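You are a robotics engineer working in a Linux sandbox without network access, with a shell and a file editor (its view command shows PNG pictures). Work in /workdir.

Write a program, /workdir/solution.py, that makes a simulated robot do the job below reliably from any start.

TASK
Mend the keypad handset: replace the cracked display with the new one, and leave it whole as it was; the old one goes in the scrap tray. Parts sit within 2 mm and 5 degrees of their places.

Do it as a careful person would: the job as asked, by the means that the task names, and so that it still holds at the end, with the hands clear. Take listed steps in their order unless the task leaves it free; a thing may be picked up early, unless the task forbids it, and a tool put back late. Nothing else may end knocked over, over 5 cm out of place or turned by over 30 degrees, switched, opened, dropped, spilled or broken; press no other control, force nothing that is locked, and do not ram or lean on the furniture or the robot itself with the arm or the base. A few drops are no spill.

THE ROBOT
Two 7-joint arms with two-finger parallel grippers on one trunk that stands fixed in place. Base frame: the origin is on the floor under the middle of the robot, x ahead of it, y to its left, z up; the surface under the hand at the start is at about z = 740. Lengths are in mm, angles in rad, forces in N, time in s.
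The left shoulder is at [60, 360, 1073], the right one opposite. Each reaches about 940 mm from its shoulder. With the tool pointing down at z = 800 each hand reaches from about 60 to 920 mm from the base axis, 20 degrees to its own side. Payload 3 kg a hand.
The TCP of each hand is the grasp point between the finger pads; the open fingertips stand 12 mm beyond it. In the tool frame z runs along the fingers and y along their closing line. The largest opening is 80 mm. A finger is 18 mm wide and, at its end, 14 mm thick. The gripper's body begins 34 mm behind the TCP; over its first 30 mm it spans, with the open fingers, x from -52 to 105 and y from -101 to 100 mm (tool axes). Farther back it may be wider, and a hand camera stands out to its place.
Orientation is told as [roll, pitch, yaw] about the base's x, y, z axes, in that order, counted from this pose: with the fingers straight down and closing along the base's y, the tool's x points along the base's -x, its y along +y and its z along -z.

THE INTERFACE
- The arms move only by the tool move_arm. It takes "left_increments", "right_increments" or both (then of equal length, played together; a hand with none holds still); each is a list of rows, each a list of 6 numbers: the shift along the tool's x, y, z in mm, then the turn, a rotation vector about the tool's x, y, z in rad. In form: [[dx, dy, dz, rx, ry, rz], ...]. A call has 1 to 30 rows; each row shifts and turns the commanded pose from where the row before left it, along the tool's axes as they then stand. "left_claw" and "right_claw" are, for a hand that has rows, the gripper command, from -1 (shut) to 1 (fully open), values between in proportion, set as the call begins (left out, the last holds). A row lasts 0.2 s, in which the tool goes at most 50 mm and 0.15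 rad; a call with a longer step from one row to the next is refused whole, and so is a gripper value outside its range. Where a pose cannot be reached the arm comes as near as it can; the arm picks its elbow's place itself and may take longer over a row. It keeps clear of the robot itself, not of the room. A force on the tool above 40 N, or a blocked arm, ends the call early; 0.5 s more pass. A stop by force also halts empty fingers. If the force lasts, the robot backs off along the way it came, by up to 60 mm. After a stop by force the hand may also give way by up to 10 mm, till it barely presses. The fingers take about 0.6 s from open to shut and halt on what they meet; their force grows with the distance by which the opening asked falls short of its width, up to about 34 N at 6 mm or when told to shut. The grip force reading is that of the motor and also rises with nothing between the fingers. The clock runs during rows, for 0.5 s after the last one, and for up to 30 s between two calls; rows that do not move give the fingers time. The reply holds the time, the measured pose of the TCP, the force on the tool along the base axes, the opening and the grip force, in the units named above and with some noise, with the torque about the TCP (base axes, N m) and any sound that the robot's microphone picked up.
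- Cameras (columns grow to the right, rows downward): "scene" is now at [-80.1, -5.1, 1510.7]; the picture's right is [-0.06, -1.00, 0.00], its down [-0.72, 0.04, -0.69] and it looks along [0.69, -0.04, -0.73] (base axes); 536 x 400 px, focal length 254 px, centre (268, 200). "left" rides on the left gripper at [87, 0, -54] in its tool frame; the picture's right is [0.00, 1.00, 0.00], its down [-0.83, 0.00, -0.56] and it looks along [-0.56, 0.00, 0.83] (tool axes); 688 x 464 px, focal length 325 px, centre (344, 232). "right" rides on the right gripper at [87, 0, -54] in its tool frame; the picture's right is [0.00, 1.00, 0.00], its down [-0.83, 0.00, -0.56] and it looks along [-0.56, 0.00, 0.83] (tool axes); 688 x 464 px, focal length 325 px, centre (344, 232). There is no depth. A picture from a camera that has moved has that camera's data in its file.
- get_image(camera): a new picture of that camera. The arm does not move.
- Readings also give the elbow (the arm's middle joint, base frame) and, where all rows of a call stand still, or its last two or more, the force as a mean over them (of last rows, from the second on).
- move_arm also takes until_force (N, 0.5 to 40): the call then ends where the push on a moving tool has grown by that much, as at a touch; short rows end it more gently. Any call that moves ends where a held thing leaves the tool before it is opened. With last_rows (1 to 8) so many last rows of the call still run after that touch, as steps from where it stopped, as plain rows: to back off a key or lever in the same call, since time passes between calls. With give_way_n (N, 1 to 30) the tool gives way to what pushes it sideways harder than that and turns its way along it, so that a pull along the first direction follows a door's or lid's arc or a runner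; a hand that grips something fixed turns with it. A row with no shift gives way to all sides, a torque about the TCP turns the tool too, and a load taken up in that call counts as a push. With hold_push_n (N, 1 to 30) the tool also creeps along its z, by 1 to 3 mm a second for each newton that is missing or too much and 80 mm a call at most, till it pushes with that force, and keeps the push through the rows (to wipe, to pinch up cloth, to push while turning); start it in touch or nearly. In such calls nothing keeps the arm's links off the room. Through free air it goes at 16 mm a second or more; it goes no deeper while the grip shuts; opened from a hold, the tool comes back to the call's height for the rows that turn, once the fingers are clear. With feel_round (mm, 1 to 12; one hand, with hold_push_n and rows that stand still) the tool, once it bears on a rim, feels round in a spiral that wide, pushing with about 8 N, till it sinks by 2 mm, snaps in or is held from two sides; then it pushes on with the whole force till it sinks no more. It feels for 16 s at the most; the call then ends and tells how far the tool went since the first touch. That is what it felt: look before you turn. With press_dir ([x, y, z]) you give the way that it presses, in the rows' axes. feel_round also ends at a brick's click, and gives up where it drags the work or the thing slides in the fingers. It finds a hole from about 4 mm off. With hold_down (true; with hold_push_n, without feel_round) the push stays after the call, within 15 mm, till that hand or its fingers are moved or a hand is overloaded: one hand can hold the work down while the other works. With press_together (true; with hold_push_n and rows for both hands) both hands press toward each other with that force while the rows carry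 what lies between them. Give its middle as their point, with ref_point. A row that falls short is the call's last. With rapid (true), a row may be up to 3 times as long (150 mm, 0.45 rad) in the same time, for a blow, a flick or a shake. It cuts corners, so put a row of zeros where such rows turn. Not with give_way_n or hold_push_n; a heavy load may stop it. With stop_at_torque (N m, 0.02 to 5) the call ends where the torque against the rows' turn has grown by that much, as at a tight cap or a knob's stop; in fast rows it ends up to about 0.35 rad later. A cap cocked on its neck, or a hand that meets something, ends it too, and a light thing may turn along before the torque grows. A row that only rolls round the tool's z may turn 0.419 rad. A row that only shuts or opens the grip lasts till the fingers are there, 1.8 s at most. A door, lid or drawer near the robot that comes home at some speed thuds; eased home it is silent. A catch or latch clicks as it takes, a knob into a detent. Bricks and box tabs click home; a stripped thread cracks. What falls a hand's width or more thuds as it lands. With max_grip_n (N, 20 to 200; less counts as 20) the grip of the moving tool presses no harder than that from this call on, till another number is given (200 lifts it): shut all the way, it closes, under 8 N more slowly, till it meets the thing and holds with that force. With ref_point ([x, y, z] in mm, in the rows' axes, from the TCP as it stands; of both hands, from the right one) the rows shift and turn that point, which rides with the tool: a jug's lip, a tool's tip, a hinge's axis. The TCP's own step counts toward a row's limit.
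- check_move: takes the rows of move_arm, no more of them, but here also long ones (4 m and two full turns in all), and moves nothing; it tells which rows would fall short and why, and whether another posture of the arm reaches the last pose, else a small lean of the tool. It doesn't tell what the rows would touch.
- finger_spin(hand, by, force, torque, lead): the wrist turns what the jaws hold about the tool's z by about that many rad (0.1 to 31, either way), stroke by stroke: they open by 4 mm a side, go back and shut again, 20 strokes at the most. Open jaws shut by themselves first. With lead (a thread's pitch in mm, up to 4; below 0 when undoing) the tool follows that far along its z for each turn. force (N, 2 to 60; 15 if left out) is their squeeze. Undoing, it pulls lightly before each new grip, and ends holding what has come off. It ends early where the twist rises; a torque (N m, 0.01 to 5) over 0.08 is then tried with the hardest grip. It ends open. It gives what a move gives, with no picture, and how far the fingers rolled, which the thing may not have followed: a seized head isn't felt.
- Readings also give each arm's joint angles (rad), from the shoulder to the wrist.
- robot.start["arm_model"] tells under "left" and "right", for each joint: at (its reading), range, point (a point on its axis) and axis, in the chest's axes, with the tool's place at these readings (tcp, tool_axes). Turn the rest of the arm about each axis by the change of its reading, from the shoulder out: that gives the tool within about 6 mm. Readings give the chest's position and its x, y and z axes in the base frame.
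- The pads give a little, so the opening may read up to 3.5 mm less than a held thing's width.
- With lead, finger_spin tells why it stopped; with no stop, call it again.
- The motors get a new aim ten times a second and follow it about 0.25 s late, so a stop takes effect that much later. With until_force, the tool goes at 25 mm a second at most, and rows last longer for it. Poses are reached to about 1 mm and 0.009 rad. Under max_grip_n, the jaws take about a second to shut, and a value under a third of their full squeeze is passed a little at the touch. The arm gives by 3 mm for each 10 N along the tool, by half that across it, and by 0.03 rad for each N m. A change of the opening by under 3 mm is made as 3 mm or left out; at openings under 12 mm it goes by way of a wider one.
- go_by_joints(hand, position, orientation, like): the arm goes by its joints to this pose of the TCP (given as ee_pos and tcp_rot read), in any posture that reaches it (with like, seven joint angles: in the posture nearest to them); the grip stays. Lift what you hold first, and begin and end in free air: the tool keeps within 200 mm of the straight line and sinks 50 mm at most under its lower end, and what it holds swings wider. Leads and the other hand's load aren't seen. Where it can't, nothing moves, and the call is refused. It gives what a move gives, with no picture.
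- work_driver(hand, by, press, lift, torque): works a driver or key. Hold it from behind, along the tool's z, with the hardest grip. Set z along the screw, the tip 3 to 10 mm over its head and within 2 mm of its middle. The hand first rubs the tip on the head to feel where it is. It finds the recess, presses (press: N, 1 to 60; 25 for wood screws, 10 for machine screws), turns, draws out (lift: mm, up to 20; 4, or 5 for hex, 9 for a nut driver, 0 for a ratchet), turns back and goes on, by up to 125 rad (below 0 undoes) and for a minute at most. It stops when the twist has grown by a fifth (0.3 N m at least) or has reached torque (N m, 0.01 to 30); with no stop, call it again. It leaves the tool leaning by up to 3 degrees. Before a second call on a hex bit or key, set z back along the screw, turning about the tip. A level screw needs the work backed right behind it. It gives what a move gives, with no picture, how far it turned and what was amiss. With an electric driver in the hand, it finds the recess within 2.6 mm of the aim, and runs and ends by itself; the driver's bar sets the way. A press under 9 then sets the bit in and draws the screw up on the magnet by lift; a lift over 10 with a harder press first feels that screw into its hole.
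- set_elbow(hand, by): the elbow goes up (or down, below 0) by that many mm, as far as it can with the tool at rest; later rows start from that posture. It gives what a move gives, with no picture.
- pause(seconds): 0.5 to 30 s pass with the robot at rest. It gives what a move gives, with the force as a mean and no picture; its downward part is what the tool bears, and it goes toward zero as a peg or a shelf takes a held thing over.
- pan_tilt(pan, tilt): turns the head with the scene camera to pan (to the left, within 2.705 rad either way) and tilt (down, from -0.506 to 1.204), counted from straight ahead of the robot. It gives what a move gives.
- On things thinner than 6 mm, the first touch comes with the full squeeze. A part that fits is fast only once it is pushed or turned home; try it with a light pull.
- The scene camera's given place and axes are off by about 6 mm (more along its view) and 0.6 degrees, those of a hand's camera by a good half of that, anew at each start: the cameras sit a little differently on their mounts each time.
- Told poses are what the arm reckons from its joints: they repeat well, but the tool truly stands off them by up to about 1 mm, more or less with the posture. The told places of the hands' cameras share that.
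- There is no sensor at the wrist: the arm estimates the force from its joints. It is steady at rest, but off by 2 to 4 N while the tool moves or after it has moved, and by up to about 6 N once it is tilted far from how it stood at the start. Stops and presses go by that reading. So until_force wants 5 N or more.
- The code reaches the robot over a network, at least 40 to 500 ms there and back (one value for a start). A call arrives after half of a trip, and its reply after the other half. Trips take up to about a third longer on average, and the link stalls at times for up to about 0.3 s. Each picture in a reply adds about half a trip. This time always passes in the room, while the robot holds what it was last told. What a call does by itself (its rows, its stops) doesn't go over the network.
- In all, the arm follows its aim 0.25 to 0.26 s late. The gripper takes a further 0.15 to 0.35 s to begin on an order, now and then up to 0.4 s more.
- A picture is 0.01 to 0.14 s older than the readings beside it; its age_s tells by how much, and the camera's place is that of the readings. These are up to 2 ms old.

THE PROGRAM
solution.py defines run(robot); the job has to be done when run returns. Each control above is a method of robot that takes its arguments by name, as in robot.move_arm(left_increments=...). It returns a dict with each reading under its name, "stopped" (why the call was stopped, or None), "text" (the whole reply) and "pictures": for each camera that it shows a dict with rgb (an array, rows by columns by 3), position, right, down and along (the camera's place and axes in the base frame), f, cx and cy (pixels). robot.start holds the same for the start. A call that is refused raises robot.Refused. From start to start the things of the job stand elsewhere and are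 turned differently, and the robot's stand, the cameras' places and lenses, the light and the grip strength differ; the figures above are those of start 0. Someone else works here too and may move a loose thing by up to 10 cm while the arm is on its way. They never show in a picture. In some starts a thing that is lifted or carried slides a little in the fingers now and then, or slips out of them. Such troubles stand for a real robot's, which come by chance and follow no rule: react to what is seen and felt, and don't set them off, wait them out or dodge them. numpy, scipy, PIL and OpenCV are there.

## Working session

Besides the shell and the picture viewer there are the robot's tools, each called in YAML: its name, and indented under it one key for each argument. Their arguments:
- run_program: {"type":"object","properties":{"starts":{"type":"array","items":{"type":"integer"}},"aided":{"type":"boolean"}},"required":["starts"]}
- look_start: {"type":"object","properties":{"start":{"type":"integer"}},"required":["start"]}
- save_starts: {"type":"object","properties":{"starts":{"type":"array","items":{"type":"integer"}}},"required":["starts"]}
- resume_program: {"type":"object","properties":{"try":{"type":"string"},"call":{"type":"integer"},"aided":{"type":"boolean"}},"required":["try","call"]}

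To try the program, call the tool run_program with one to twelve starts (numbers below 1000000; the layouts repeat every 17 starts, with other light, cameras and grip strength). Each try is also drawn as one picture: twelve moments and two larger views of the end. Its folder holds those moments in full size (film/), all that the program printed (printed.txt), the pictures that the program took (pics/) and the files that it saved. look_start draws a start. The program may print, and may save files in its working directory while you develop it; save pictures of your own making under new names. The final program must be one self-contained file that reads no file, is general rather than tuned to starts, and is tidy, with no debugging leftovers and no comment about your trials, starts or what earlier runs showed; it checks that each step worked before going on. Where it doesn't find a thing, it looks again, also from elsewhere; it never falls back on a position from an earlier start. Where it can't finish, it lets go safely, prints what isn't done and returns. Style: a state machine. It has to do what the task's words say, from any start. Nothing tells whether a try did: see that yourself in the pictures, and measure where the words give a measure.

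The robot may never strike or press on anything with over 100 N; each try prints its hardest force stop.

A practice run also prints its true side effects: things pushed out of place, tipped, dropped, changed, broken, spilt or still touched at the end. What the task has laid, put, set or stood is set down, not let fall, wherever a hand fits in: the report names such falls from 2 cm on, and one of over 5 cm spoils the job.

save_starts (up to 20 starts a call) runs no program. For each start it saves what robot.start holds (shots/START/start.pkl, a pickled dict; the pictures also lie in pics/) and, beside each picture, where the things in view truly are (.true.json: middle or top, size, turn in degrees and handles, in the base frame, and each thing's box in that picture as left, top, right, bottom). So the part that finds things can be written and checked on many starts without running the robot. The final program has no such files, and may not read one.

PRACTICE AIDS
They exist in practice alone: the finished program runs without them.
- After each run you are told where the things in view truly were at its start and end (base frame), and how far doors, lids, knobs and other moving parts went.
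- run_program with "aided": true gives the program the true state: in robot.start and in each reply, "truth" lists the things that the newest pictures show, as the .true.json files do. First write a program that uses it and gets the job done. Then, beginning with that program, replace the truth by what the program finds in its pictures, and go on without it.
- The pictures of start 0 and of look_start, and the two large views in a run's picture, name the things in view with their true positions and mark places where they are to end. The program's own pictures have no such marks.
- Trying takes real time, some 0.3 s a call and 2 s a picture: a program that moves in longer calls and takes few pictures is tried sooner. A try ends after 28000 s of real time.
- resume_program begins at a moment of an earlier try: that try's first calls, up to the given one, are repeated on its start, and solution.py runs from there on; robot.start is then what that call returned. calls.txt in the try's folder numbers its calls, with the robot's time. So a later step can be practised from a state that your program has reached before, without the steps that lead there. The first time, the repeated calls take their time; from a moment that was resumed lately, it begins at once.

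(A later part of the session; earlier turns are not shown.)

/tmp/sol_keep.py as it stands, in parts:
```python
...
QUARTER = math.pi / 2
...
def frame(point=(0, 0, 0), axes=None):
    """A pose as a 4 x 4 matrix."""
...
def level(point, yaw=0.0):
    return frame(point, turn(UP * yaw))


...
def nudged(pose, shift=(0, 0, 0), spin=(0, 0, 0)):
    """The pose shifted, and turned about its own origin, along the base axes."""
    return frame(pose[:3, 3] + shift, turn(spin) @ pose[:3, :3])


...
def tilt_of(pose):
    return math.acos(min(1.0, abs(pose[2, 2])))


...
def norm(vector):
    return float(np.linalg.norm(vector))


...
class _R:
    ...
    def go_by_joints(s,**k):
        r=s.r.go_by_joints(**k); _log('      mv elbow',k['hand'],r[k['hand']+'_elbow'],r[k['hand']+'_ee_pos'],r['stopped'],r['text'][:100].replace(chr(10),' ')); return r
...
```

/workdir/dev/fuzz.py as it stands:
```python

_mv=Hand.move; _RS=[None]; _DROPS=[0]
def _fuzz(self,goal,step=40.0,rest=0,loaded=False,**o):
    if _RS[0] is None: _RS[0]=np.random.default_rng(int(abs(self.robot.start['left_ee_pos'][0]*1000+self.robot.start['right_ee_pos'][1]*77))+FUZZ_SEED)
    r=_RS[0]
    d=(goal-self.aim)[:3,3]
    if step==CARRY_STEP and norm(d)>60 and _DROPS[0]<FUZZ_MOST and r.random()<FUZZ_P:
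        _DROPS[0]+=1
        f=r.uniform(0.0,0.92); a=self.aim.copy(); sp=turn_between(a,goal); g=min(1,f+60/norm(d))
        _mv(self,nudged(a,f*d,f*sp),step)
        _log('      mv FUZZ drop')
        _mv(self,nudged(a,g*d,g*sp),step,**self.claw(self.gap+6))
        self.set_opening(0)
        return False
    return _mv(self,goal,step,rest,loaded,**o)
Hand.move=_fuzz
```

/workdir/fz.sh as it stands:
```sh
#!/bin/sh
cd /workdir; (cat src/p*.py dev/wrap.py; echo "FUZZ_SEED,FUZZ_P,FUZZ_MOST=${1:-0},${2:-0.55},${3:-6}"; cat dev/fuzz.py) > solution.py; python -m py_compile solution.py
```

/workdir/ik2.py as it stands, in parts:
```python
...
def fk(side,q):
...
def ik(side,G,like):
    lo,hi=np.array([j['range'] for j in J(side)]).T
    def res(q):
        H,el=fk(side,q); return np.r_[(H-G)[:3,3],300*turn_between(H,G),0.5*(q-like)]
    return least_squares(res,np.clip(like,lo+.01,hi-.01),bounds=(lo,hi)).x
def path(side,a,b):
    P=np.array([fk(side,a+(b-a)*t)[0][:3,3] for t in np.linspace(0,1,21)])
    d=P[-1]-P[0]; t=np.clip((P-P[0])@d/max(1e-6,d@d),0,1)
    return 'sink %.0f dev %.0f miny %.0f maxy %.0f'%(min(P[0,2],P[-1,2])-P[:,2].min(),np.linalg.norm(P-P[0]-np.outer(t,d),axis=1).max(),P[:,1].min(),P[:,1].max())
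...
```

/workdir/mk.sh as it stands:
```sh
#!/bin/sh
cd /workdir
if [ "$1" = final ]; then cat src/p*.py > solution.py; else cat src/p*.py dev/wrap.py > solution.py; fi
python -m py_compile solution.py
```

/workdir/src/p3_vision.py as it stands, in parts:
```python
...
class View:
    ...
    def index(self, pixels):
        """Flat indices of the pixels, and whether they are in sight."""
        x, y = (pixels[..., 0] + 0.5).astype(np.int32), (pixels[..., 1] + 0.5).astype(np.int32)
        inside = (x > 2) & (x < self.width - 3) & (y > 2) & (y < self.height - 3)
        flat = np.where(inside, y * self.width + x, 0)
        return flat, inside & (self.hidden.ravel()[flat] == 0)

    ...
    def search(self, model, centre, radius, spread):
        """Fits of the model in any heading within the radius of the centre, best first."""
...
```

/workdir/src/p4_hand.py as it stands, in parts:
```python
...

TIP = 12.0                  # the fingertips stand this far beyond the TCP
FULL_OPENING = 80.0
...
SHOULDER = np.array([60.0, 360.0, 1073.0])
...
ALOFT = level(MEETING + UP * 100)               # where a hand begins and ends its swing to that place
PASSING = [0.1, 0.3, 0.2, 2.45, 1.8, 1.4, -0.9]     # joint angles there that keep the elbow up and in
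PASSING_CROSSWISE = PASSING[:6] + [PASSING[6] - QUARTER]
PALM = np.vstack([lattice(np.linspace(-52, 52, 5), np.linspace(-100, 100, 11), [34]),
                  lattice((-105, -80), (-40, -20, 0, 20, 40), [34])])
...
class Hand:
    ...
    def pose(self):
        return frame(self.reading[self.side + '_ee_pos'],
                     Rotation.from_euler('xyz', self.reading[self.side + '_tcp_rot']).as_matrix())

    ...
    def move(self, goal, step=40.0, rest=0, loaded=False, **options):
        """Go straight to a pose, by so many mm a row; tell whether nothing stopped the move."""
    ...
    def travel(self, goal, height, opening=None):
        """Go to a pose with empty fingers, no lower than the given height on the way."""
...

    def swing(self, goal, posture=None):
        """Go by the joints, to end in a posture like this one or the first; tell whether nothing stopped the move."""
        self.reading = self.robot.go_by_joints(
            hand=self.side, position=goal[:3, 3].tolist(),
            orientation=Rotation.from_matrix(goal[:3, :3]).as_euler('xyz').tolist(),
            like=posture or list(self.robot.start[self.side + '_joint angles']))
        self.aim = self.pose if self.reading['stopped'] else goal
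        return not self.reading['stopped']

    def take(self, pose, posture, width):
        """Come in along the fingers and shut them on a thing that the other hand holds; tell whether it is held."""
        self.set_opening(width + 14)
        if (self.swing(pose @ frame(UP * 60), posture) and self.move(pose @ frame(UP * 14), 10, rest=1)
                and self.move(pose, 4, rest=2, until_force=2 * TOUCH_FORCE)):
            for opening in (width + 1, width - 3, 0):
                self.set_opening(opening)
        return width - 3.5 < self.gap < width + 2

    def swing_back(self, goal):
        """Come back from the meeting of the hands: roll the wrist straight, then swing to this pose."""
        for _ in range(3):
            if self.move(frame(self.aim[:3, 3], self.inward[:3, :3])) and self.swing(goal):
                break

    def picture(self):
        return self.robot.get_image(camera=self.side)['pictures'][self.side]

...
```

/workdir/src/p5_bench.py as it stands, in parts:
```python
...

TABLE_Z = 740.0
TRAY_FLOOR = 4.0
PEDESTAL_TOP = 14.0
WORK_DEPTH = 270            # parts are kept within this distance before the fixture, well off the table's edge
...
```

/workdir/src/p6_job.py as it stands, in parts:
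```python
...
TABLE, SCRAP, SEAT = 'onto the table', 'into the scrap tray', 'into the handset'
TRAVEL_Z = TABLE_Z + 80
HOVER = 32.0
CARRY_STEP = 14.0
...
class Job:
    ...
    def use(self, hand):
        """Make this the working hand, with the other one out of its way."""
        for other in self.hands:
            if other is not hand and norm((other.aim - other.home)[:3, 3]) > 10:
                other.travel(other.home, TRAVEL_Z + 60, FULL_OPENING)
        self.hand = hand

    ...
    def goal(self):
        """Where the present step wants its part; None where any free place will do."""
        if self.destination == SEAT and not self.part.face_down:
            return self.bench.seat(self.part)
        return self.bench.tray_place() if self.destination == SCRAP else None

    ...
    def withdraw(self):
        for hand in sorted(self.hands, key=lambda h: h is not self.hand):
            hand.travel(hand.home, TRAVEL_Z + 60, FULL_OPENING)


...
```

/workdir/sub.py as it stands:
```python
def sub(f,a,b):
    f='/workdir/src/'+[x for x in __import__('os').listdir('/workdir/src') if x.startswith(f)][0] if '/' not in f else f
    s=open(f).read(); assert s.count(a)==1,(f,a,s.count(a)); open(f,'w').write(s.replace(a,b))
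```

```bash
cd /workdir; python - <<'E'
import glob,re
for d in sorted(glob.glob('/workdir/runs/02[02]_start*')+glob.glob('/workdir/runs/019_start*')):
    T=open(d+'/log.txt').read()
    fy=float(re.search(r'fixture \[\S+ (\S+)',T).group(1))
    L=[l for l in T.splitlines() if re.search(r'mv r .* el (-?\d+)',l)]
    if not L: continue
    e=[int(re.search(r' el (-?\d+)',l).group(1)) for l in L]; i=e.index(min(e))
    if min(e)-(fy-618)<215: print(d[-12:],round(fy),min(e),'|',re.sub(r' +',' ',L[max(0,i-1)])[:75],'->',re.sub(r' +',' ',L[i])[:70])
E
cat >> ik2.py <<'E'
  for side,s in (('left',1),('right',-1)):
    home=level(SHOULDER*(1,s,1)+(310,0,20)); q=ik(side,home,np.array([0,-.5,0,2.6,0,1.05,0])); print(side,q.round(2),fk(side,q)[1].round())
    for x,z in ((470,1050),(500,1050),(520,1000)):
        w=ik(side,level((x,s*360,z)),np.array([0,-.5,0,2.6,0,1.05,0])); print('  ',x,z,w.round(2),fk(side,w)[1].round(),path(side,w,q))
    w=ik(side,level((470,0,1050)),np.array([0,-.5,0,2.6,0,1.05,0])); print('  aloft',w.round(2),fk(side,w)[1].round())
E
python ik2.py | tail -10; cat runs/030_start7/printed.txt | head -3; python - <<'E'
import pickle,glob
for f in sorted(glob.glob('/workdir/shots/*/start.pkl'))[:17]:
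    r=pickle.load(open(f,'rb')); print(f.split('/')[-2],r['right_ee_pos'],r['right_elbow'],r['left_ee_pos'],r['left_elbow'])
E
```

```text
019_start115 15 -392 |  mv r 10 {'right_claw': 1.0} t 5.3 [369.9, -359.5, 1092.3] [0. 0. 0.] F [0. ->  mv r 10 {'right_claw': 1.0} t 5.3 [369.9, -359.5, 1092.3] [0. 0. 0.] 
019_start118 64 -396 |  mv r 5 t 213.4 [582.8, -190.1, 879.6] [-1.8 0. 0. ] F [-0.3, 0.3, -0.3] ga ->  mv r 11 {'right_claw': 1.0} t 216.3 [368.8, -359.6, 1092.4] [-0.1 0. 
020_start114 15 -414 |  mv r 5 t 237.4 [588.2, -179.3, 879.6] [ -1.7 -14.4 0.2] F [1.3, -0.2, 1.1] ->  mv r 11 {'right_claw': 1.0} t 240.2 [370.7, -359.2, 1094.1] [-0.3 0.1
020_start131 14 -466 |  mv r 12 {'right_claw': 1.0} t 195.2 [369.3, -359.3, 1092.6] [ 0. -0.2 -0.2 ->  mv r 3 {'right_claw': 1.0} t 419.3 [369.6, -359.2, 1092.7] [ 0. -0.2 
020_start135 65 -415 |  mv r 5 t 223.2 [599.3, -40.6, 879.2] [-0.1 -0.2 -0.4] F [1.5, -1.1, 0.2] g ->  mv r 14 {'right_claw': 1.0} t 226.8 [371.7, -360.7, 1093.9] [0.1 0.3 
022_start141 15 -395 |  mv r 4 t 492.9 [719.9, 14.3, 879.0] [0.4 0.2 1.4] F [1.0, -1.4, -0.3] gap  ->  mv r 16 {'right_claw': 1.0} t 496.9 [368.7, -360.3, 1092.1] [ 0.2 -0.
022_start143 64 -393 |  mv r 10 {'right_claw': 1.0} t 5.5 [370.4, -360.9, 1093.0] [0. 0. 0.] F [0. ->  mv r 10 {'right_claw': 1.0} t 5.5 [370.4, -360.9, 1093.0] [0. 0. 0.] 
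left [-0.   -0.79 -0.    2.71 -0.    1.22 -0.  ] [-107.  360. 1354.]
   470 1050 [-0.   -0.39 -0.    2.54 -0.    1.    0.  ] [  15.  360. 1397.] sink 0 dev 5 miny 360 maxy 360
   500 1050 [-0.   -0.3  -0.    2.45 -0.    0.99  0.  ] [  46.  360. 1399.] sink 0 dev 8 miny 360 maxy 360
   520 1000 [-0.   -0.17 -0.    2.46 -0.    0.85  0.  ] [  89.  360. 1398.] sink 0 dev 13 miny 360 maxy 360
  aloft [ 0.37  0.02  0.35  2.11 -0.01  1.02  0.73] [ 127.  304. 1388.]
right [ 0.   -0.79  0.    2.71  0.    1.22  0.  ] [-107. -360. 1354.]
   470 1050 [ 0.   -0.39  0.    2.54  0.    1.    0.  ] [  15. -360. 1397.] sink 0 dev 5 miny -360 maxy -360
   500 1050 [ 0.   -0.3   0.    2.45  0.    0.99  0.  ] [  46. -360. 1399.] sink 0 dev 8 miny -360 maxy -360
   520 1000 [ 0.   -0.17  0.    2.46  0.    0.85  0.  ] [  89. -360. 1398.] sink 0 dev 13 miny -360 maxy -360
  aloft [ 0.37  0.02  0.35  2.11 -0.01  1.02  0.73] [ 127. -304. 1388.]
The cracked display slipped out of the fingers.
The keypad slipped out of the fingers.
The keypad slipped out of the fingers.
0 [577.4, -280.5, 1018.9] [138.0, -348.1, 1390.0] [557.3, 173.3, 1029.2] [136.0, 331.1, 1388.9]
1 [593.4, -335.3, 1072.4] [130.1, -356.1, 1392.0] [517.0, 197.7, 1024.9] [97.0, 342.7, 1397.0]
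10 [563.8, -212.8, 1042.6] [127.8, -339.1, 1391.9] [571.5, 151.1, 1036.8] [151.1, 323.9, 1385.0]
11 [476.3, -318.6, 1073.3] [14.0, -354.0, 1395.9] [572.0, 213.1, 1016.3] [144.9, 335.9, 1388.1]
12 [491.4, -194.4, 1004.8] [85.0, -345.1, 1398.0] [552.3, 222.2, 1057.9] [109.9, 343.0, 1395.1]
13 [543.1, -171.6, 1080.9] [107.9, -338.1, 1395.0] [597.8, 225.2, 987.2] [176.1, 334.0, 1377.1]
14 [559.8, -327.0, 1089.3] [93.0, -354.9, 1397.9] [551.8, 169.2, 1058.4] [123.2, 334.2, 1392.0]
15 [618.5, -280.3, 1079.0] [155.1, -346.9, 1385.0] [523.7, 119.1, 1091.8] [106.1, 333.1, 1395.0]
16 [612.8, -246.1, 1028.8] [169.1, -339.8, 1379.9] [477.3, 305.4, 1077.0] [16.1, 356.9, 1397.0]
2 [572.3, -305.4, 1030.5] [125.9, -352.2, 1392.9] [579.8, 230.6, 1086.9] [125.0, 342.0, 1392.9]
3 [589.2, -233.2, 1075.6] [136.0, -341.0, 1389.9] [506.8, 226.6, 1066.3] [63.0, 348.1, 1398.9]
4 [544.4, -238.9, 1079.1] [93.0, -348.1, 1397.9] [503.6, 115.6, 1052.8] [102.1, 332.9, 1395.9]
5 [501.6, -194.3, 1046.0] [74.9, -346.0, 1399.1] [506.1, 191.8, 1088.5] [66.0, 349.2, 1399.0]
6 [445.4, -276.7, 1091.5] [-17.1, -360.9, 1390.0] [623.7, 203.1, 986.1] [200.0, 326.0, 1366.0]
7 [502.1, -170.9, 1012.0] [98.0, -339.9, 1397.0] [492.3, 300.5, 1016.1] [56.9, 353.9, 1399.9]
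8 [460.8, -255.1, 1012.0] [35.2, -355.0, 1398.9] [633.5, 110.1, 1044.7] [209.1, 301.2, 1358.0]
9 [580.7, -212.0, 1060.1] [137.0, -338.1, 1390.1] [638.5, 246.5, 987.2] [206.0, 337.1, 1364.2]
```

```bash
cd /workdir; python - <<'E'
from sub import sub
s=open('src/p4_hand.py').read()
a=s.index('    def swing(self'); b=s.index('    def take(self')
s=s[:a]+'''    def swing(self, goal, posture=UPRIGHT):
        """Go by the joints, to end in a posture like the given one; tell whether the hand got there."""
        angles = Rotation.from_matrix(goal[:3, :3]).as_euler('xyz')
        try:
            self.reading = self.robot.go_by_joints(hand=self.side, position=goal[:3, 3].tolist(),
                                                   orientation=angles.tolist(), like=list(posture))
        except self.robot.Refused:
            return False
        self.aim = self.pose if self.reading['stopped'] else goal
        return not self.reading['stopped']

    def park(self):
        """Get out of the way, the last stretch by the joints, so that the elbow does not drift outward."""
        if norm((self.aim - self.home)[:3, 3]) > 10:
            self.travel(nudged(self.home, (150, 0, -60)), TRAVEL_Z + 60, FULL_OPENING)
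            if not self.swing(self.home):
                self.move(self.home)

'''+s[b:]
open('src/p4_hand.py','w').write(s)
sub('p4','''PASSING = [0.1, 0.3, 0.2, 2.45, 1.8, 1.4, -0.9]     # joint angles there that keep the elbow up and in
PASSING_CROSSWISE = PASSING[:6] + [PASSING[6] - QUARTER]
''','''UPRIGHT = (0.0, -0.8, 0.0, 2.7, 0.0, 1.2, 0.0)  # joint angles that keep the elbow up and in, for either arm
PASSING = (0.1, 0.3, 0.2, 2.45, 1.8, 1.4, -0.9)
PASSING_CROSSWISE = (*PASSING[:6], PASSING[6] - QUARTER)
''')
sub('p4','''TIP = 12.0 ''','''TABLE_Z = 740.0
TRAVEL_Z = TABLE_Z + 80
TIP = 12.0 ''')
sub('p5','TABLE_Z = 740.0\n','')
sub('p6','TRAVEL_Z = TABLE_Z + 80\n','')
sub('p6','''            if other is not hand and norm((other.aim - other.home)[:3, 3]) > 10:
                other.travel(other.home, TRAVEL_Z + 60, FULL_OPENING)
''','''            if other is not hand:
                other.park()
''')
sub('p6','''            hand.travel(hand.home, TRAVEL_Z + 60, FULL_OPENING)
''','''            hand.park()
''')
sub('p4','''        """Come back from the meeting of the hands: roll the wrist straight, then swing to this pose."""
        for _ in range(3):
            if self.move(frame(self.aim[:3, 3], self.inward[:3, :3])) and self.swing(goal):
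                break
''','''        """Come back from the meeting of the hands: roll the wrist straight, then swing to this pose."""
        for _ in range(3):
            if tilt_of(self.aim) > 1.2:
                self.move(frame(self.aim[:3, 3], self.inward[:3, :3]))
            if self.swing(goal):
                break
''')
E
grep -n "travel(.*TRAVEL_Z" src/p6_job.py | head -20; ./mk.sh; awk 'length>120{print FILENAME": "FNR}' src/*.py
```

```text
72:        hand.travel(pose, TRAVEL_Z, FULL_OPENING)
252:                hand.travel(level((470, 0.6 * hand.home[1, 3], TABLE_Z + height)), TRAVEL_Z, FULL_OPENING)
322:            self.hand.travel(above, TRAVEL_Z, self.grip.opening)
350:        hand.travel(raised(pose, HOVER), TRAVEL_Z, 0)
517:        hand.travel(raised(top, 14), TRAVEL_Z, 0)
```

run_program:
  starts: [152,153,154,155,156,157,158,159,160,161,162,163]

```text
start 152: the program ran to its end; ended at 463 s after 279 calls; force stops 0; side effects: none; picture: runs/031_start152/film.png
truly, at the start (base frame, mm): new display middle [802.0, -144.0, 756.0], turned -72.0 degrees; keypad middle [738.0, 65.0, 776.0], turned -90.0 degrees; phone body middle [764.0, 65.0, 767.0], turned -90.0 degrees; display frame middle [764.0, 65.0, 772.0], turned -90.0 degrees; front cover middle [764.0, 65.0, 773.0], turned -90.0 degrees; cracked display middle [788.0, 65.0, 771.0], turned -90.0 degrees; scrap tray top [749.0, 335.0, 744.0], turned -90.0 degrees; scrap tray middle [749.0, 335.0, 753.0], turned -90.0 degrees
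truly, at the end (base frame, mm): new display middle [788.0, 65.0, 771.0], turned -90.0 degrees; keypad middle [738.0, 64.0, 776.0], turned -88.0 degrees; phone body middle [764.0, 65.0, 767.0], turned -90.0 degrees; display frame middle [764.0, 65.0, 772.0], turned -88.0 degrees; front cover middle [764.0, 65.0, 773.0], turned -88.0 degrees; cracked display middle [752.0, 336.0, 746.0], turned -90.0 degrees; scrap tray top [750.0, 338.0, 744.0], turned -90.0 degrees
The new display is in, the handset is shut, and the cracked display lies in the scrap tray.

start 153: the program ran to its end; ended at 390 s after 271 calls; force stops 0; side effects: none; picture: runs/031_start153/film.png
truly, at the start (base frame, mm): new display middle [522.0, -187.0, 756.0], turned -56.0 degrees; keypad middle [638.0, -85.0, 776.0], turned -90.0 degrees; phone body middle [664.0, -85.0, 767.0], turned -90.0 degrees; display frame middle [664.0, -85.0, 772.0], turned -90.0 degrees; front cover middle [664.0, -85.0, 773.0], turned -90.0 degrees; cracked display middle [688.0, -85.0, 771.0], turned -90.0 degrees; scrap tray top [649.0, 185.0, 744.0], turned -90.0 degrees; scrap tray middle [649.0, 185.0, 753.0], turned -90.0 degrees; red parts board middle [522.0, -187.0, 747.0], turned -56.0 degrees
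truly, at the end (base frame, mm): new display middle [688.0, -85.0, 771.0], turned -90.0 degrees; keypad middle [638.0, -85.0, 776.0], turned -91.0 degrees; phone body middle [664.0, -85.0, 767.0], turned -90.0 degrees; display frame middle [664.0, -85.0, 772.0], turned -90.0 degrees; front cover middle [664.0, -85.0, 773.0], turned -90.0 degrees; cracked display middle [650.0, 185.0, 746.0], turned -90.0 degrees; scrap tray top [649.0, 185.0, 744.0], turned -90.0 degrees; red parts board middle [522.0, -187.0, 747.0], turned -56.0 degrees
The keypad slipped out of the fingers.
The new display is in, the handset is shut, and the cracked display lies in the scrap tray.

start 154: the program ran to its end; ended at 378 s after 264 calls; force stops 0; side effects: none; picture: runs/031_start154/film.png
truly, at the start (base frame, mm): new display middle [583.0, -180.0, 756.0], turned -105.0 degrees; keypad middle [588.0, -35.0, 776.0], turned -90.0 degrees; phone body middle [614.0, -35.0, 767.0], turned -90.0 degrees; display frame middle [614.0, -35.0, 772.0], turned -90.0 degrees; front cover middle [614.0, -35.0, 773.0], turned -90.0 degrees; cracked display middle [638.0, -35.0, 771.0], turned -90.0 degrees; scrap tray top [599.0, 235.0, 744.0], turned -90.0 degrees; scrap tray middle [599.0, 235.0, 753.0], turned -90.0 degrees; red parts board middle [583.0, -180.0, 747.0], turned -105.0 degrees
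truly, at the end (base frame, mm): new display middle [638.0, -35.0, 771.0], turned -90.0 degrees; keypad middle [588.0, -35.0, 776.0], turned -90.0 degrees; phone body middle [614.0, -35.0, 767.0], turned -90.0 degrees; display frame middle [614.0, -35.0, 772.0], turned -90.0 degrees; front cover middle [614.0, -35.0, 773.0], turned -89.0 degrees; cracked display middle [602.0, 235.0, 746.0], turned -90.0 degrees; scrap tray top [599.0, 235.0, 744.0], turned -90.0 degrees; scrap tray middle [599.0, 235.0, 753.0], turned -90.0 degrees; red parts board middle [583.0, -180.0, 747.0], turned -105.0 degrees
The keypad slipped out of the fingers.
The new display is in, the handset is shut, and the cracked display lies in the scrap tray.

start 155: the program ran to its end; ended at 433 s after 277 calls; force stops 0; side effects: none; picture: runs/031_start155/film.png
truly, at the start (base frame, mm): new display middle [728.0, -208.0, 756.0], turned -110.0 degrees; keypad middle [688.0, -35.0, 776.0], turned -90.0 degrees; phone body middle [714.0, -35.0, 767.0], turned -90.0 degrees; display frame middle [714.0, -35.0, 772.0], turned -90.0 degrees; front cover middle [714.0, -35.0, 773.0], turned -90.0 degrees; cracked display middle [738.0, -35.0, 771.0], turned -90.0 degrees; scrap tray top [699.0, 235.0, 744.0], turned -90.0 degrees; red parts board middle [728.0, -208.0, 747.0], turned -110.0 degrees; scrap tray middle [699.0, 235.0, 753.0], turned -90.0 degrees
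truly, at the end (base frame, mm): new display middle [738.0, -35.0, 771.0], turned -90.0 degrees; keypad middle [688.0, -35.0, 776.0], turned -92.0 degrees; phone body middle [714.0, -35.0, 767.0], turned -90.0 degrees; front cover middle [714.0, -35.0, 773.0], turned -90.0 degrees; cracked display middle [699.0, 234.0, 746.0], turned -90.0 degrees; scrap tray top [699.0, 235.0, 744.0], turned -90.0 degrees
The new display is in, the handset is shut, and the cracked display lies in the scrap tray.

start 156: the program ran to its end; ended at 423 s after 258 calls; force stops 0; side effects: none; picture: runs/031_start156/film.png
truly, at the start (base frame, mm): new display middle [534.0, -171.0, 756.0], turned -72.0 degrees; keypad middle [638.0, 15.0, 776.0], turned -90.0 degrees; phone body middle [664.0, 15.0, 767.0], turned -90.0 degrees; display frame middle [664.0, 15.0, 772.0], turned -90.0 degrees; front cover middle [664.0, 15.0, 773.0], turned -90.0 degrees; cracked display middle [688.0, 15.0, 771.0], turned -90.0 degrees; scrap tray top [649.0, 285.0, 744.0], turned -90.0 degrees; red parts board middle [534.0, -171.0, 747.0], turned -72.0 degrees; scrap tray middle [649.0, 285.0, 753.0], turned -90.0 degrees; leaflet middle [883.0, 33.0, 873.0], turned -86.0 degrees
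truly, at the end (base frame, mm): new display middle [688.0, 15.0, 771.0], turned -90.0 degrees; keypad middle [638.0, 14.0, 776.0], turned -89.0 degrees; phone body middle [664.0, 15.0, 767.0], turned -90.0 degrees; display frame middle [664.0, 15.0, 772.0], turned -89.0 degrees; front cover middle [664.0, 15.0, 773.0], turned -89.0 degrees; cracked display middle [650.0, 285.0, 746.0], turned -90.0 degrees; scrap tray top [649.0, 285.0, 744.0], turned -90.0 degrees; red parts board middle [534.0, -171.0, 747.0], turned -72.0 degrees
The new display is in, the handset is shut, and the cracked display lies in the scrap tray.

start 157: the program ran to its end; ended at 464 s after 262 calls; force stops 0; side effects: none; picture: runs/031_start157/film.png
truly, at the start (base frame, mm): new display middle [617.0, -211.0, 756.0], turned -61.0 degrees; keypad middle [638.0, -85.0, 776.0], turned -90.0 degrees; phone body middle [664.0, -85.0, 767.0], turned -90.0 degrees; display frame middle [664.0, -85.0, 772.0], turned -90.0 degrees; front cover middle [664.0, -85.0, 773.0], turned -90.0 degrees; cracked display middle [688.0, -85.0, 771.0], turned -90.0 degrees; scrap tray top [649.0, 185.0, 744.0], turned -90.0 degrees; scrap tray middle [649.0, 185.0, 753.0], turned -90.0 degrees; red parts board middle [617.0, -211.0, 747.0], turned -61.0 degrees
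truly, at the end (base frame, mm): new display middle [688.0, -85.0, 771.0], turned -90.0 degrees; keypad middle [638.0, -86.0, 776.0], turned -89.0 degrees; phone body middle [664.0, -85.0, 767.0], turned -90.0 degrees; display frame middle [664.0, -85.0, 772.0], turned -89.0 degrees; front cover middle [664.0, -85.0, 773.0], turned -89.0 degrees; cracked display middle [650.0, 185.0, 746.0], turned -90.0 degrees; scrap tray top [649.0, 185.0, 744.0], turned -90.0 degrees
The new display is in, the handset is shut, and the cracked display lies in the scrap tray.

start 158: the program ran to its end; ended at 356 s after 256 calls; force stops 0; side effects: none; picture: runs/031_start158/film.png
truly, at the start (base frame, mm): new display middle [641.0, -189.0, 756.0], turned -88.0 degrees; keypad middle [688.0, 15.0, 776.0], turned -90.0 degrees; phone body middle [714.0, 15.0, 767.0], turned -90.0 degrees; display frame middle [714.0, 15.0, 772.0], turned -90.0 degrees; front cover middle [714.0, 15.0, 773.0], turned -90.0 degrees; cracked display middle [738.0, 15.0, 771.0], turned -90.0 degrees; scrap tray top [699.0, 285.0, 744.0], turned -90.0 degrees; red parts board middle [641.0, -189.0, 747.0], turned -88.0 degrees; scrap tray middle [699.0, 285.0, 753.0], turned -90.0 degrees
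truly, at the end (base frame, mm): new display middle [738.0, 15.0, 771.0], turned -90.0 degrees; keypad middle [688.0, 15.0, 776.0], turned -91.0 degrees; phone body middle [714.0, 15.0, 767.0], turned -90.0 degrees; display frame middle [714.0, 15.0, 772.0], turned -91.0 degrees; front cover middle [714.0, 15.0, 773.0], turned -91.0 degrees; cracked display middle [702.0, 285.0, 746.0], turned -90.0 degrees; scrap tray top [699.0, 286.0, 744.0], turned -90.0 degrees
The new display is in, the handset is shut, and the cracked display lies in the scrap tray.

start 159: the program ran to its end; ended at 576 s after 349 calls; force stops 0; side effects: none; picture: runs/031_start159/film.png
truly, at the start (base frame, mm): new display middle [676.0, -303.0, 756.0], turned -122.0 degrees; keypad middle [738.0, -85.0, 776.0], turned -90.0 degrees; phone body middle [764.0, -85.0, 767.0], turned -90.0 degrees; display frame middle [764.0, -85.0, 772.0], turned -90.0 degrees; front cover middle [764.0, -85.0, 773.0], turned -90.0 degrees; cracked display middle [788.0, -85.0, 771.0], turned -90.0 degrees; scrap tray top [749.0, 185.0, 744.0], turned -90.0 degrees; red parts board middle [676.0, -303.0, 747.0], turned -122.0 degrees; scrap tray middle [749.0, 185.0, 753.0], turned -90.0 degrees
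truly, at the end (base frame, mm): new display middle [788.0, -85.0, 771.0], turned -90.0 degrees; keypad middle [738.0, -85.0, 776.0], turned -90.0 degrees; phone body middle [764.0, -85.0, 767.0], turned -90.0 degrees; front cover middle [764.0, -85.0, 773.0], turned -90.0 degrees; cracked display middle [751.0, 185.0, 746.0], turned -90.0 degrees; scrap tray top [749.0, 185.0, 744.0], turned -90.0 degrees
The front cover slipped out of the fingers.
The display frame slipped out of the fingers.
The keypad slipped out of the fingers.
The new display is in, the handset is shut, and the cracked display lies in the scrap tray.

start 160: the program ran to its end; ended at 450 s after 297 calls; force stops 0; side effects: none; picture: runs/031_start160/film.png
truly, at the start (base frame, mm): new display middle [574.0, 2.0, 756.0], turned -69.0 degrees; keypad middle [688.0, 65.0, 776.0], turned -90.0 degrees; phone body middle [714.0, 65.0, 767.0], turned -90.0 degrees; display frame middle [714.0, 65.0, 772.0], turned -90.0 degrees; front cover middle [714.0, 65.0, 773.0], turned -90.0 degrees; cracked display middle [738.0, 65.0, 771.0], turned -90.0 degrees; scrap tray top [699.0, 335.0, 744.0], turned -90.0 degrees; red parts board middle [574.0, 2.0, 747.0], turned -69.0 degrees; scrap tray middle [699.0, 335.0, 753.0], turned -90.0 degrees
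truly, at the end (base frame, mm): new display middle [738.0, 65.0, 771.0], turned -90.0 degrees; keypad middle [688.0, 65.0, 776.0], turned -90.0 degrees; phone body middle [714.0, 65.0, 767.0], turned -90.0 degrees; display frame middle [714.0, 65.0, 772.0], turned -90.0 degrees; front cover middle [714.0, 65.0, 773.0], turned -91.0 degrees; cracked display middle [701.0, 334.0, 746.0], turned -90.0 degrees; scrap tray top [699.0, 335.0, 744.0], turned -90.0 degrees
The new display is in, the handset is shut, and the cracked display lies in the scrap tray.

start 161: the program ran to its end; ended at 355 s after 247 calls; force stops 0; side effects: none; picture: runs/031_start161/film.png
truly, at the start (base frame, mm): new display middle [554.0, -249.0, 756.0], turned -118.0 degrees; keypad middle [638.0, -135.0, 776.0], turned -90.0 degrees; phone body middle [664.0, -135.0, 767.0], turned -90.0 degrees; display frame middle [664.0, -135.0, 772.0], turned -90.0 degrees; front cover middle [664.0, -135.0, 773.0], turned -90.0 degrees; cracked display middle [688.0, -135.0, 771.0], turned -90.0 degrees; scrap tray top [649.0, 135.0, 744.0], turned -90.0 degrees; scrap tray middle [649.0, 135.0, 753.0], turned -90.0 degrees; red parts board middle [554.0, -249.0, 747.0], turned -118.0 degrees; leaflet middle [886.0, -94.0, 873.0], turned -86.0 degrees
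truly, at the end (base frame, mm): new display middle [688.0, -135.0, 771.0], turned -90.0 degrees; keypad middle [638.0, -135.0, 776.0], turned -90.0 degrees; phone body middle [664.0, -135.0, 767.0], turned -90.0 degrees; display frame middle [664.0, -135.0, 772.0], turned -90.0 degrees; front cover middle [664.0, -135.0, 773.0], turned -90.0 degrees; cracked display middle [652.0, 135.0, 746.0], turned -90.0 degrees; scrap tray top [649.0, 135.0, 744.0], turned -90.0 degrees; red parts board middle [554.0, -249.0, 747.0], turned -118.0 degrees
The new display is in, the handset is shut, and the cracked display lies in the scrap tray.

start 162: the program ran to its end; ended at 417 s after 282 calls; force stops 0; side effects: none; picture: runs/031_start162/film.png
truly, at the start (base frame, mm): new display middle [671.0, -251.0, 756.0], turned -69.0 degrees; keypad middle [688.0, -35.0, 776.0], turned -90.0 degrees; phone body middle [714.0, -35.0, 767.0], turned -90.0 degrees; display frame middle [714.0, -35.0, 772.0], turned -90.0 degrees; front cover middle [714.0, -35.0, 773.0], turned -90.0 degrees; cracked display middle [738.0, -35.0, 771.0], turned -90.0 degrees; scrap tray top [699.0, 235.0, 744.0], turned -90.0 degrees; red parts board middle [671.0, -251.0, 747.0], turned -69.0 degrees; scrap tray middle [699.0, 235.0, 753.0], turned -90.0 degrees
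truly, at the end (base frame, mm): new display middle [738.0, -35.0, 771.0], turned -90.0 degrees; keypad middle [688.0, -35.0, 776.0], turned -90.0 degrees; phone body middle [714.0, -35.0, 767.0], turned -90.0 degrees; front cover middle [714.0, -35.0, 773.0], turned -90.0 degrees; cracked display middle [701.0, 235.0, 746.0], turned -90.0 degrees; scrap tray top [699.0, 235.0, 744.0], turned -90.0 degrees
The new display is in, the handset is shut, and the cracked display lies in the scrap tray.

start 163: the program ran to its end; ended at 436 s after 269 calls; force stops 0; side effects: none; picture: runs/031_start163/film.png
truly, at the start (base frame, mm): new display middle [673.0, -260.0, 756.0], turned -54.0 degrees; keypad middle [688.0, -35.0, 776.0], turned -90.0 degrees; phone body middle [714.0, -35.0, 767.0], turned -90.0 degrees; display frame middle [714.0, -35.0, 772.0], turned -90.0 degrees; front cover middle [714.0, -35.0, 773.0], turned -90.0 degrees; cracked display middle [738.0, -35.0, 771.0], turned -90.0 degrees; scrap tray top [699.0, 235.0, 744.0], turned -90.0 degrees; scrap tray middle [699.0, 235.0, 753.0], turned -90.0 degrees; red parts board middle [673.0, -260.0, 747.0], turned -54.0 degrees
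truly, at the end (base frame, mm): new display middle [738.0, -35.0, 771.0], turned -90.0 degrees; keypad middle [688.0, -35.0, 776.0], turned -90.0 degrees; phone body middle [714.0, -35.0, 767.0], turned -90.0 degrees; front cover middle [714.0, -35.0, 773.0], turned -90.0 degrees; cracked display middle [701.0, 234.0, 746.0], turned -90.0 degrees; scrap tray top [699.0, 234.0, 744.0], turned -90.0 degrees
The new display is in, the handset is shut, and the cracked display lies in the scrap tray.
```

```bash
cd /workdir; cp -r src src_v031; python st.py 031; python - <<'E'
import glob,re
out=[]
for d in sorted(glob.glob(f'/workdir/runs/031_start*')):
    T=open(d+'/log.txt').read()
    fy=float(re.search(r'fixture \[\S+ (\S+)',T).group(1))
    e=[int(x) for x in re.findall(r'mv r .* el (-?\d+)',T)]
    if e: out.append(round(min(e)-(fy-618)))
    for l in T.splitlines():
        if 'blocked' in l or ('mv elbow' in l and 'None' not in l): print(d,l[:200])
print(sorted(out))
E
grep -A16 "STATE scrap" runs/031_start152/log.txt | sed 's/  */ /g' | cut -c1-170
```

```text
031_start152 t 461.1  | cov:cGT | key:fcGT | frm:fcGT | old:fcGS | new:fcGTcGlv | frm:fcGlvP | key:fcGlv | cov:fcGlvP DONE
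031_start153 t 388.4  | cov:cGT | key:fcGT | frm:fcGT | old:fcGS | new:fcGlvr | frm:fcGlvP | key:fcG!LOSTfcGlv | cov:fcGlvP DONE
031_start154 t 376.6  | cov:cGT | key:fcGT!LOSTf | frm:fcGT | old:fcGS | new:fcGlv | frm:fcGlvP | key:fcGlv | cov:fcGlvrP DONE
031_start155 t 430.8  | cov:cGT | key:fcGT | frm:fcGT | old:fcGS | new:fcGlv | frm:fcGlvP | key:fcGlv | cov:fcGlvP DONE
031_start156 t 421.4  | cov:cGT | key:fcGT | frm:fcGT | old:fcGS | new:fcGlvr | frm:fcGlvP | key:fcGlv | cov:fcGlvP DONE
031_start157 t 461.8  | cov:cGT | key:fcGT | frm:fcGT | old:fcGS | new:fcGlv | frm:fcGlvP | key:fcGlv | cov:fcGlvP DONE
031_start158 t 354.7  | cov:cGT | key:fcGT | frm:fcGT | old:fcGS | new:fcGlv | frm:fcGlvP | key:fcGlv | cov:fcGlvP DONE
031_start159 t 573.9  | cov:cGT!LOSTf | key:fcGT | frm:fcGT | old:fcGTcGS | new:fcGlv | frm:fcG!LOSTfcGlvP | key:fcGl!LOSTfcGT<inspect>cGlv | cov:fcGlvP DONE
031_start160 t 448.4  | cov:cGT | key:fcGT | frm:fcGT | old:fcGS | new:fcGlvr | frm:fcGlvP | key:fcGlvrlvrcGlvr | cov:fcGlvP DONE
031_start161 t 353.0  | cov:cGT | key:fcGT | frm:fcGT | old:fcGS | new:fcGlv | frm:fcGlvP | key:fcGlv | cov:fcGlvP DONE
031_start162 t 415.3  | cov:cGT | key:fcGT | frm:fcGT | old:fcGS | new:fcGlvr | frm:fcGlvP | key:fcGlv | cov:fcGlvP DONE
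031_start163 t 434.3  | cov:cGT | key:fcGT | frm:fcGT | old:fcGS | new:fcGlv | frm:fcGlvrP | key:fcGlv | cov:fcGlvP DONE
[185, 189, 238, 240, 283, 285, 285, 287, 335, 335, 339, 392]
STATE scrap cracked display into the scrap tray tries 1 mis 0 cpu 8
 mv l 1 t 149.4 [786.6, 64.8, 793.3] [-0.2 -5.1 0.3] F [0.9, -1.0, -0.5] gap 36.7 el 248 
 pic 20 left
 held True [-0.24 -0.05 -13.23 | 0.3 5.0 0.1] m0.86 s0.88 n1
 mv l 22 t 155.1 [749.7, 334.3, 794.0] [-0.2 -5. 0.3] F [2.3, -1.5, 0.7] gap 36.7 el 364 
 pic 21 left
 held True [-0.35 -0.06 -13.18 | 0.3 5.1 0.0] m0.84 s0.88 n1
 mv l 9 {'until_force': 10.0} t 158.4 [749.7, 334.9, 761.3] [-0.2 -5. 0.3] F [1.2, 0.0, 2.5] gap 36.7 el 364 
 mv l 12 {'until_force': 5.0} t 161.0 [750.0, 334.7, 756.9] [-0.2 -5. 0.3] F [0.1, -0.7, 1.9] gap 36.7 el 363 stopped in row 9 (left hand): the force on the tool changed 
 mv l 5 {'left_claw': -0.03} t 162.8 [750.0, 334.7, 756.9] [-0.1 -5. 0.3] F [0.1, -1.2, 1.5] gap 38.9 el 363 
 mv l 5 {'left_claw': 0.17} t 164.9 [749.9, 334.7, 756.9] [-0.1 -5. 0.3] F [0.1, -0.9, 1.5] gap 46.8 el 363 
 mv l 3 t 166.3 [749.5, 334.9, 766.6] [-0.1 -5. 0.3] F [0.0, 0.0, -0.1] gap 46.8 el 364 
 mv l 4 t 167.9 [748.0, 335.0, 788.5] [-0.1 -5. 0.3] F [-0.4, -1.0, -1.0] gap 46.8 el 364 
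STATE check cracked display into the scrap tray tries 1 mis 0 cpu 9
 pic 22 left
 spot cracked display True [751.30 336.17 743.87 | 0.1 -0.0 0.4] m0.92 s1.00 n1 
STATE judge cracked display into the scrap tray tries 1 mis 0 cpu 9
```

View /workdir/runs/031_start152/film.png

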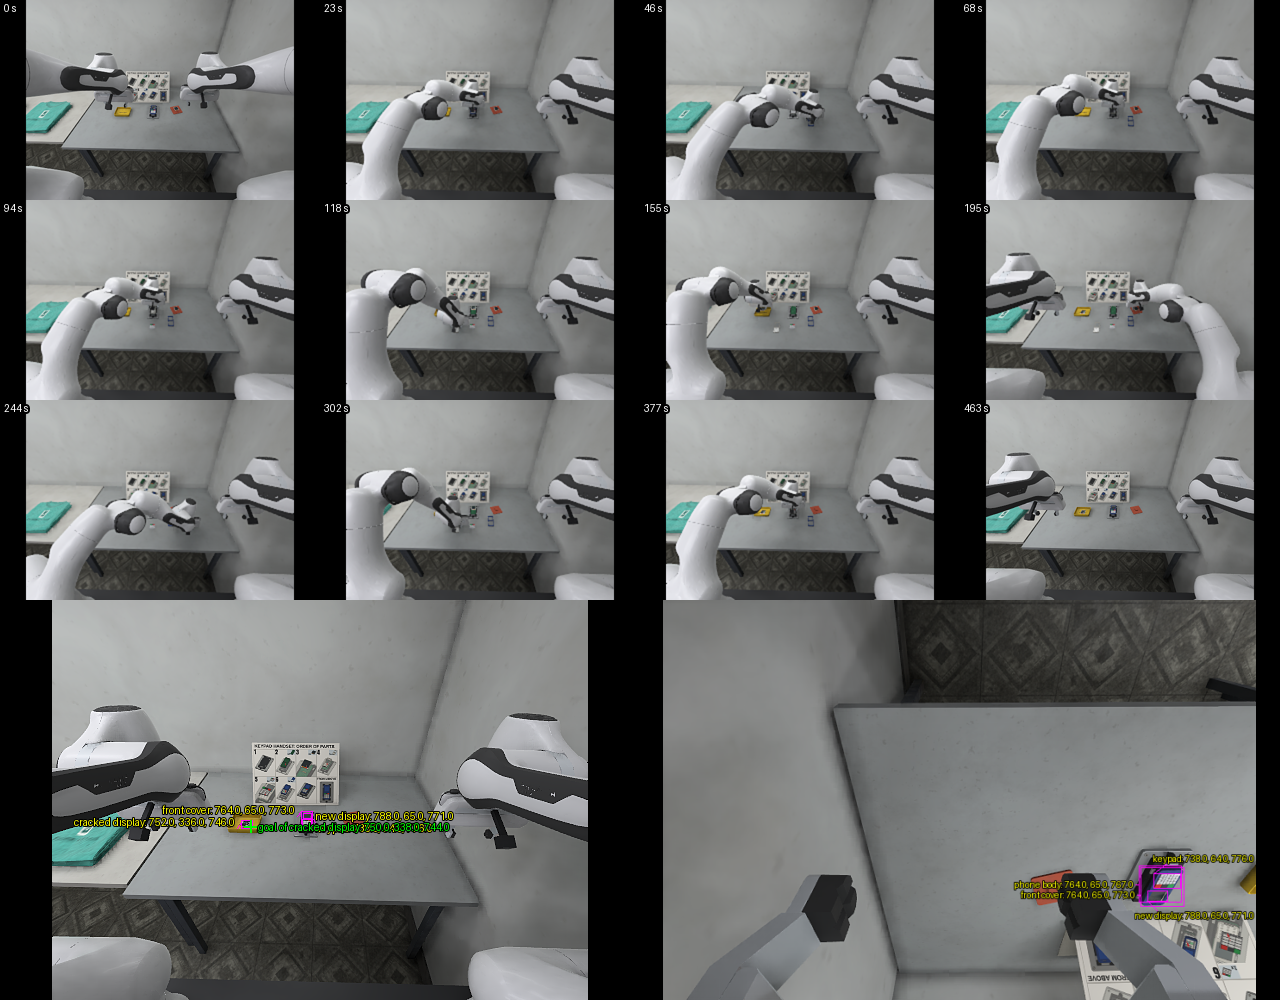

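```bash
cd /workdir; ./fz.sh 5 0.55 6
```

```text
(no output)
```

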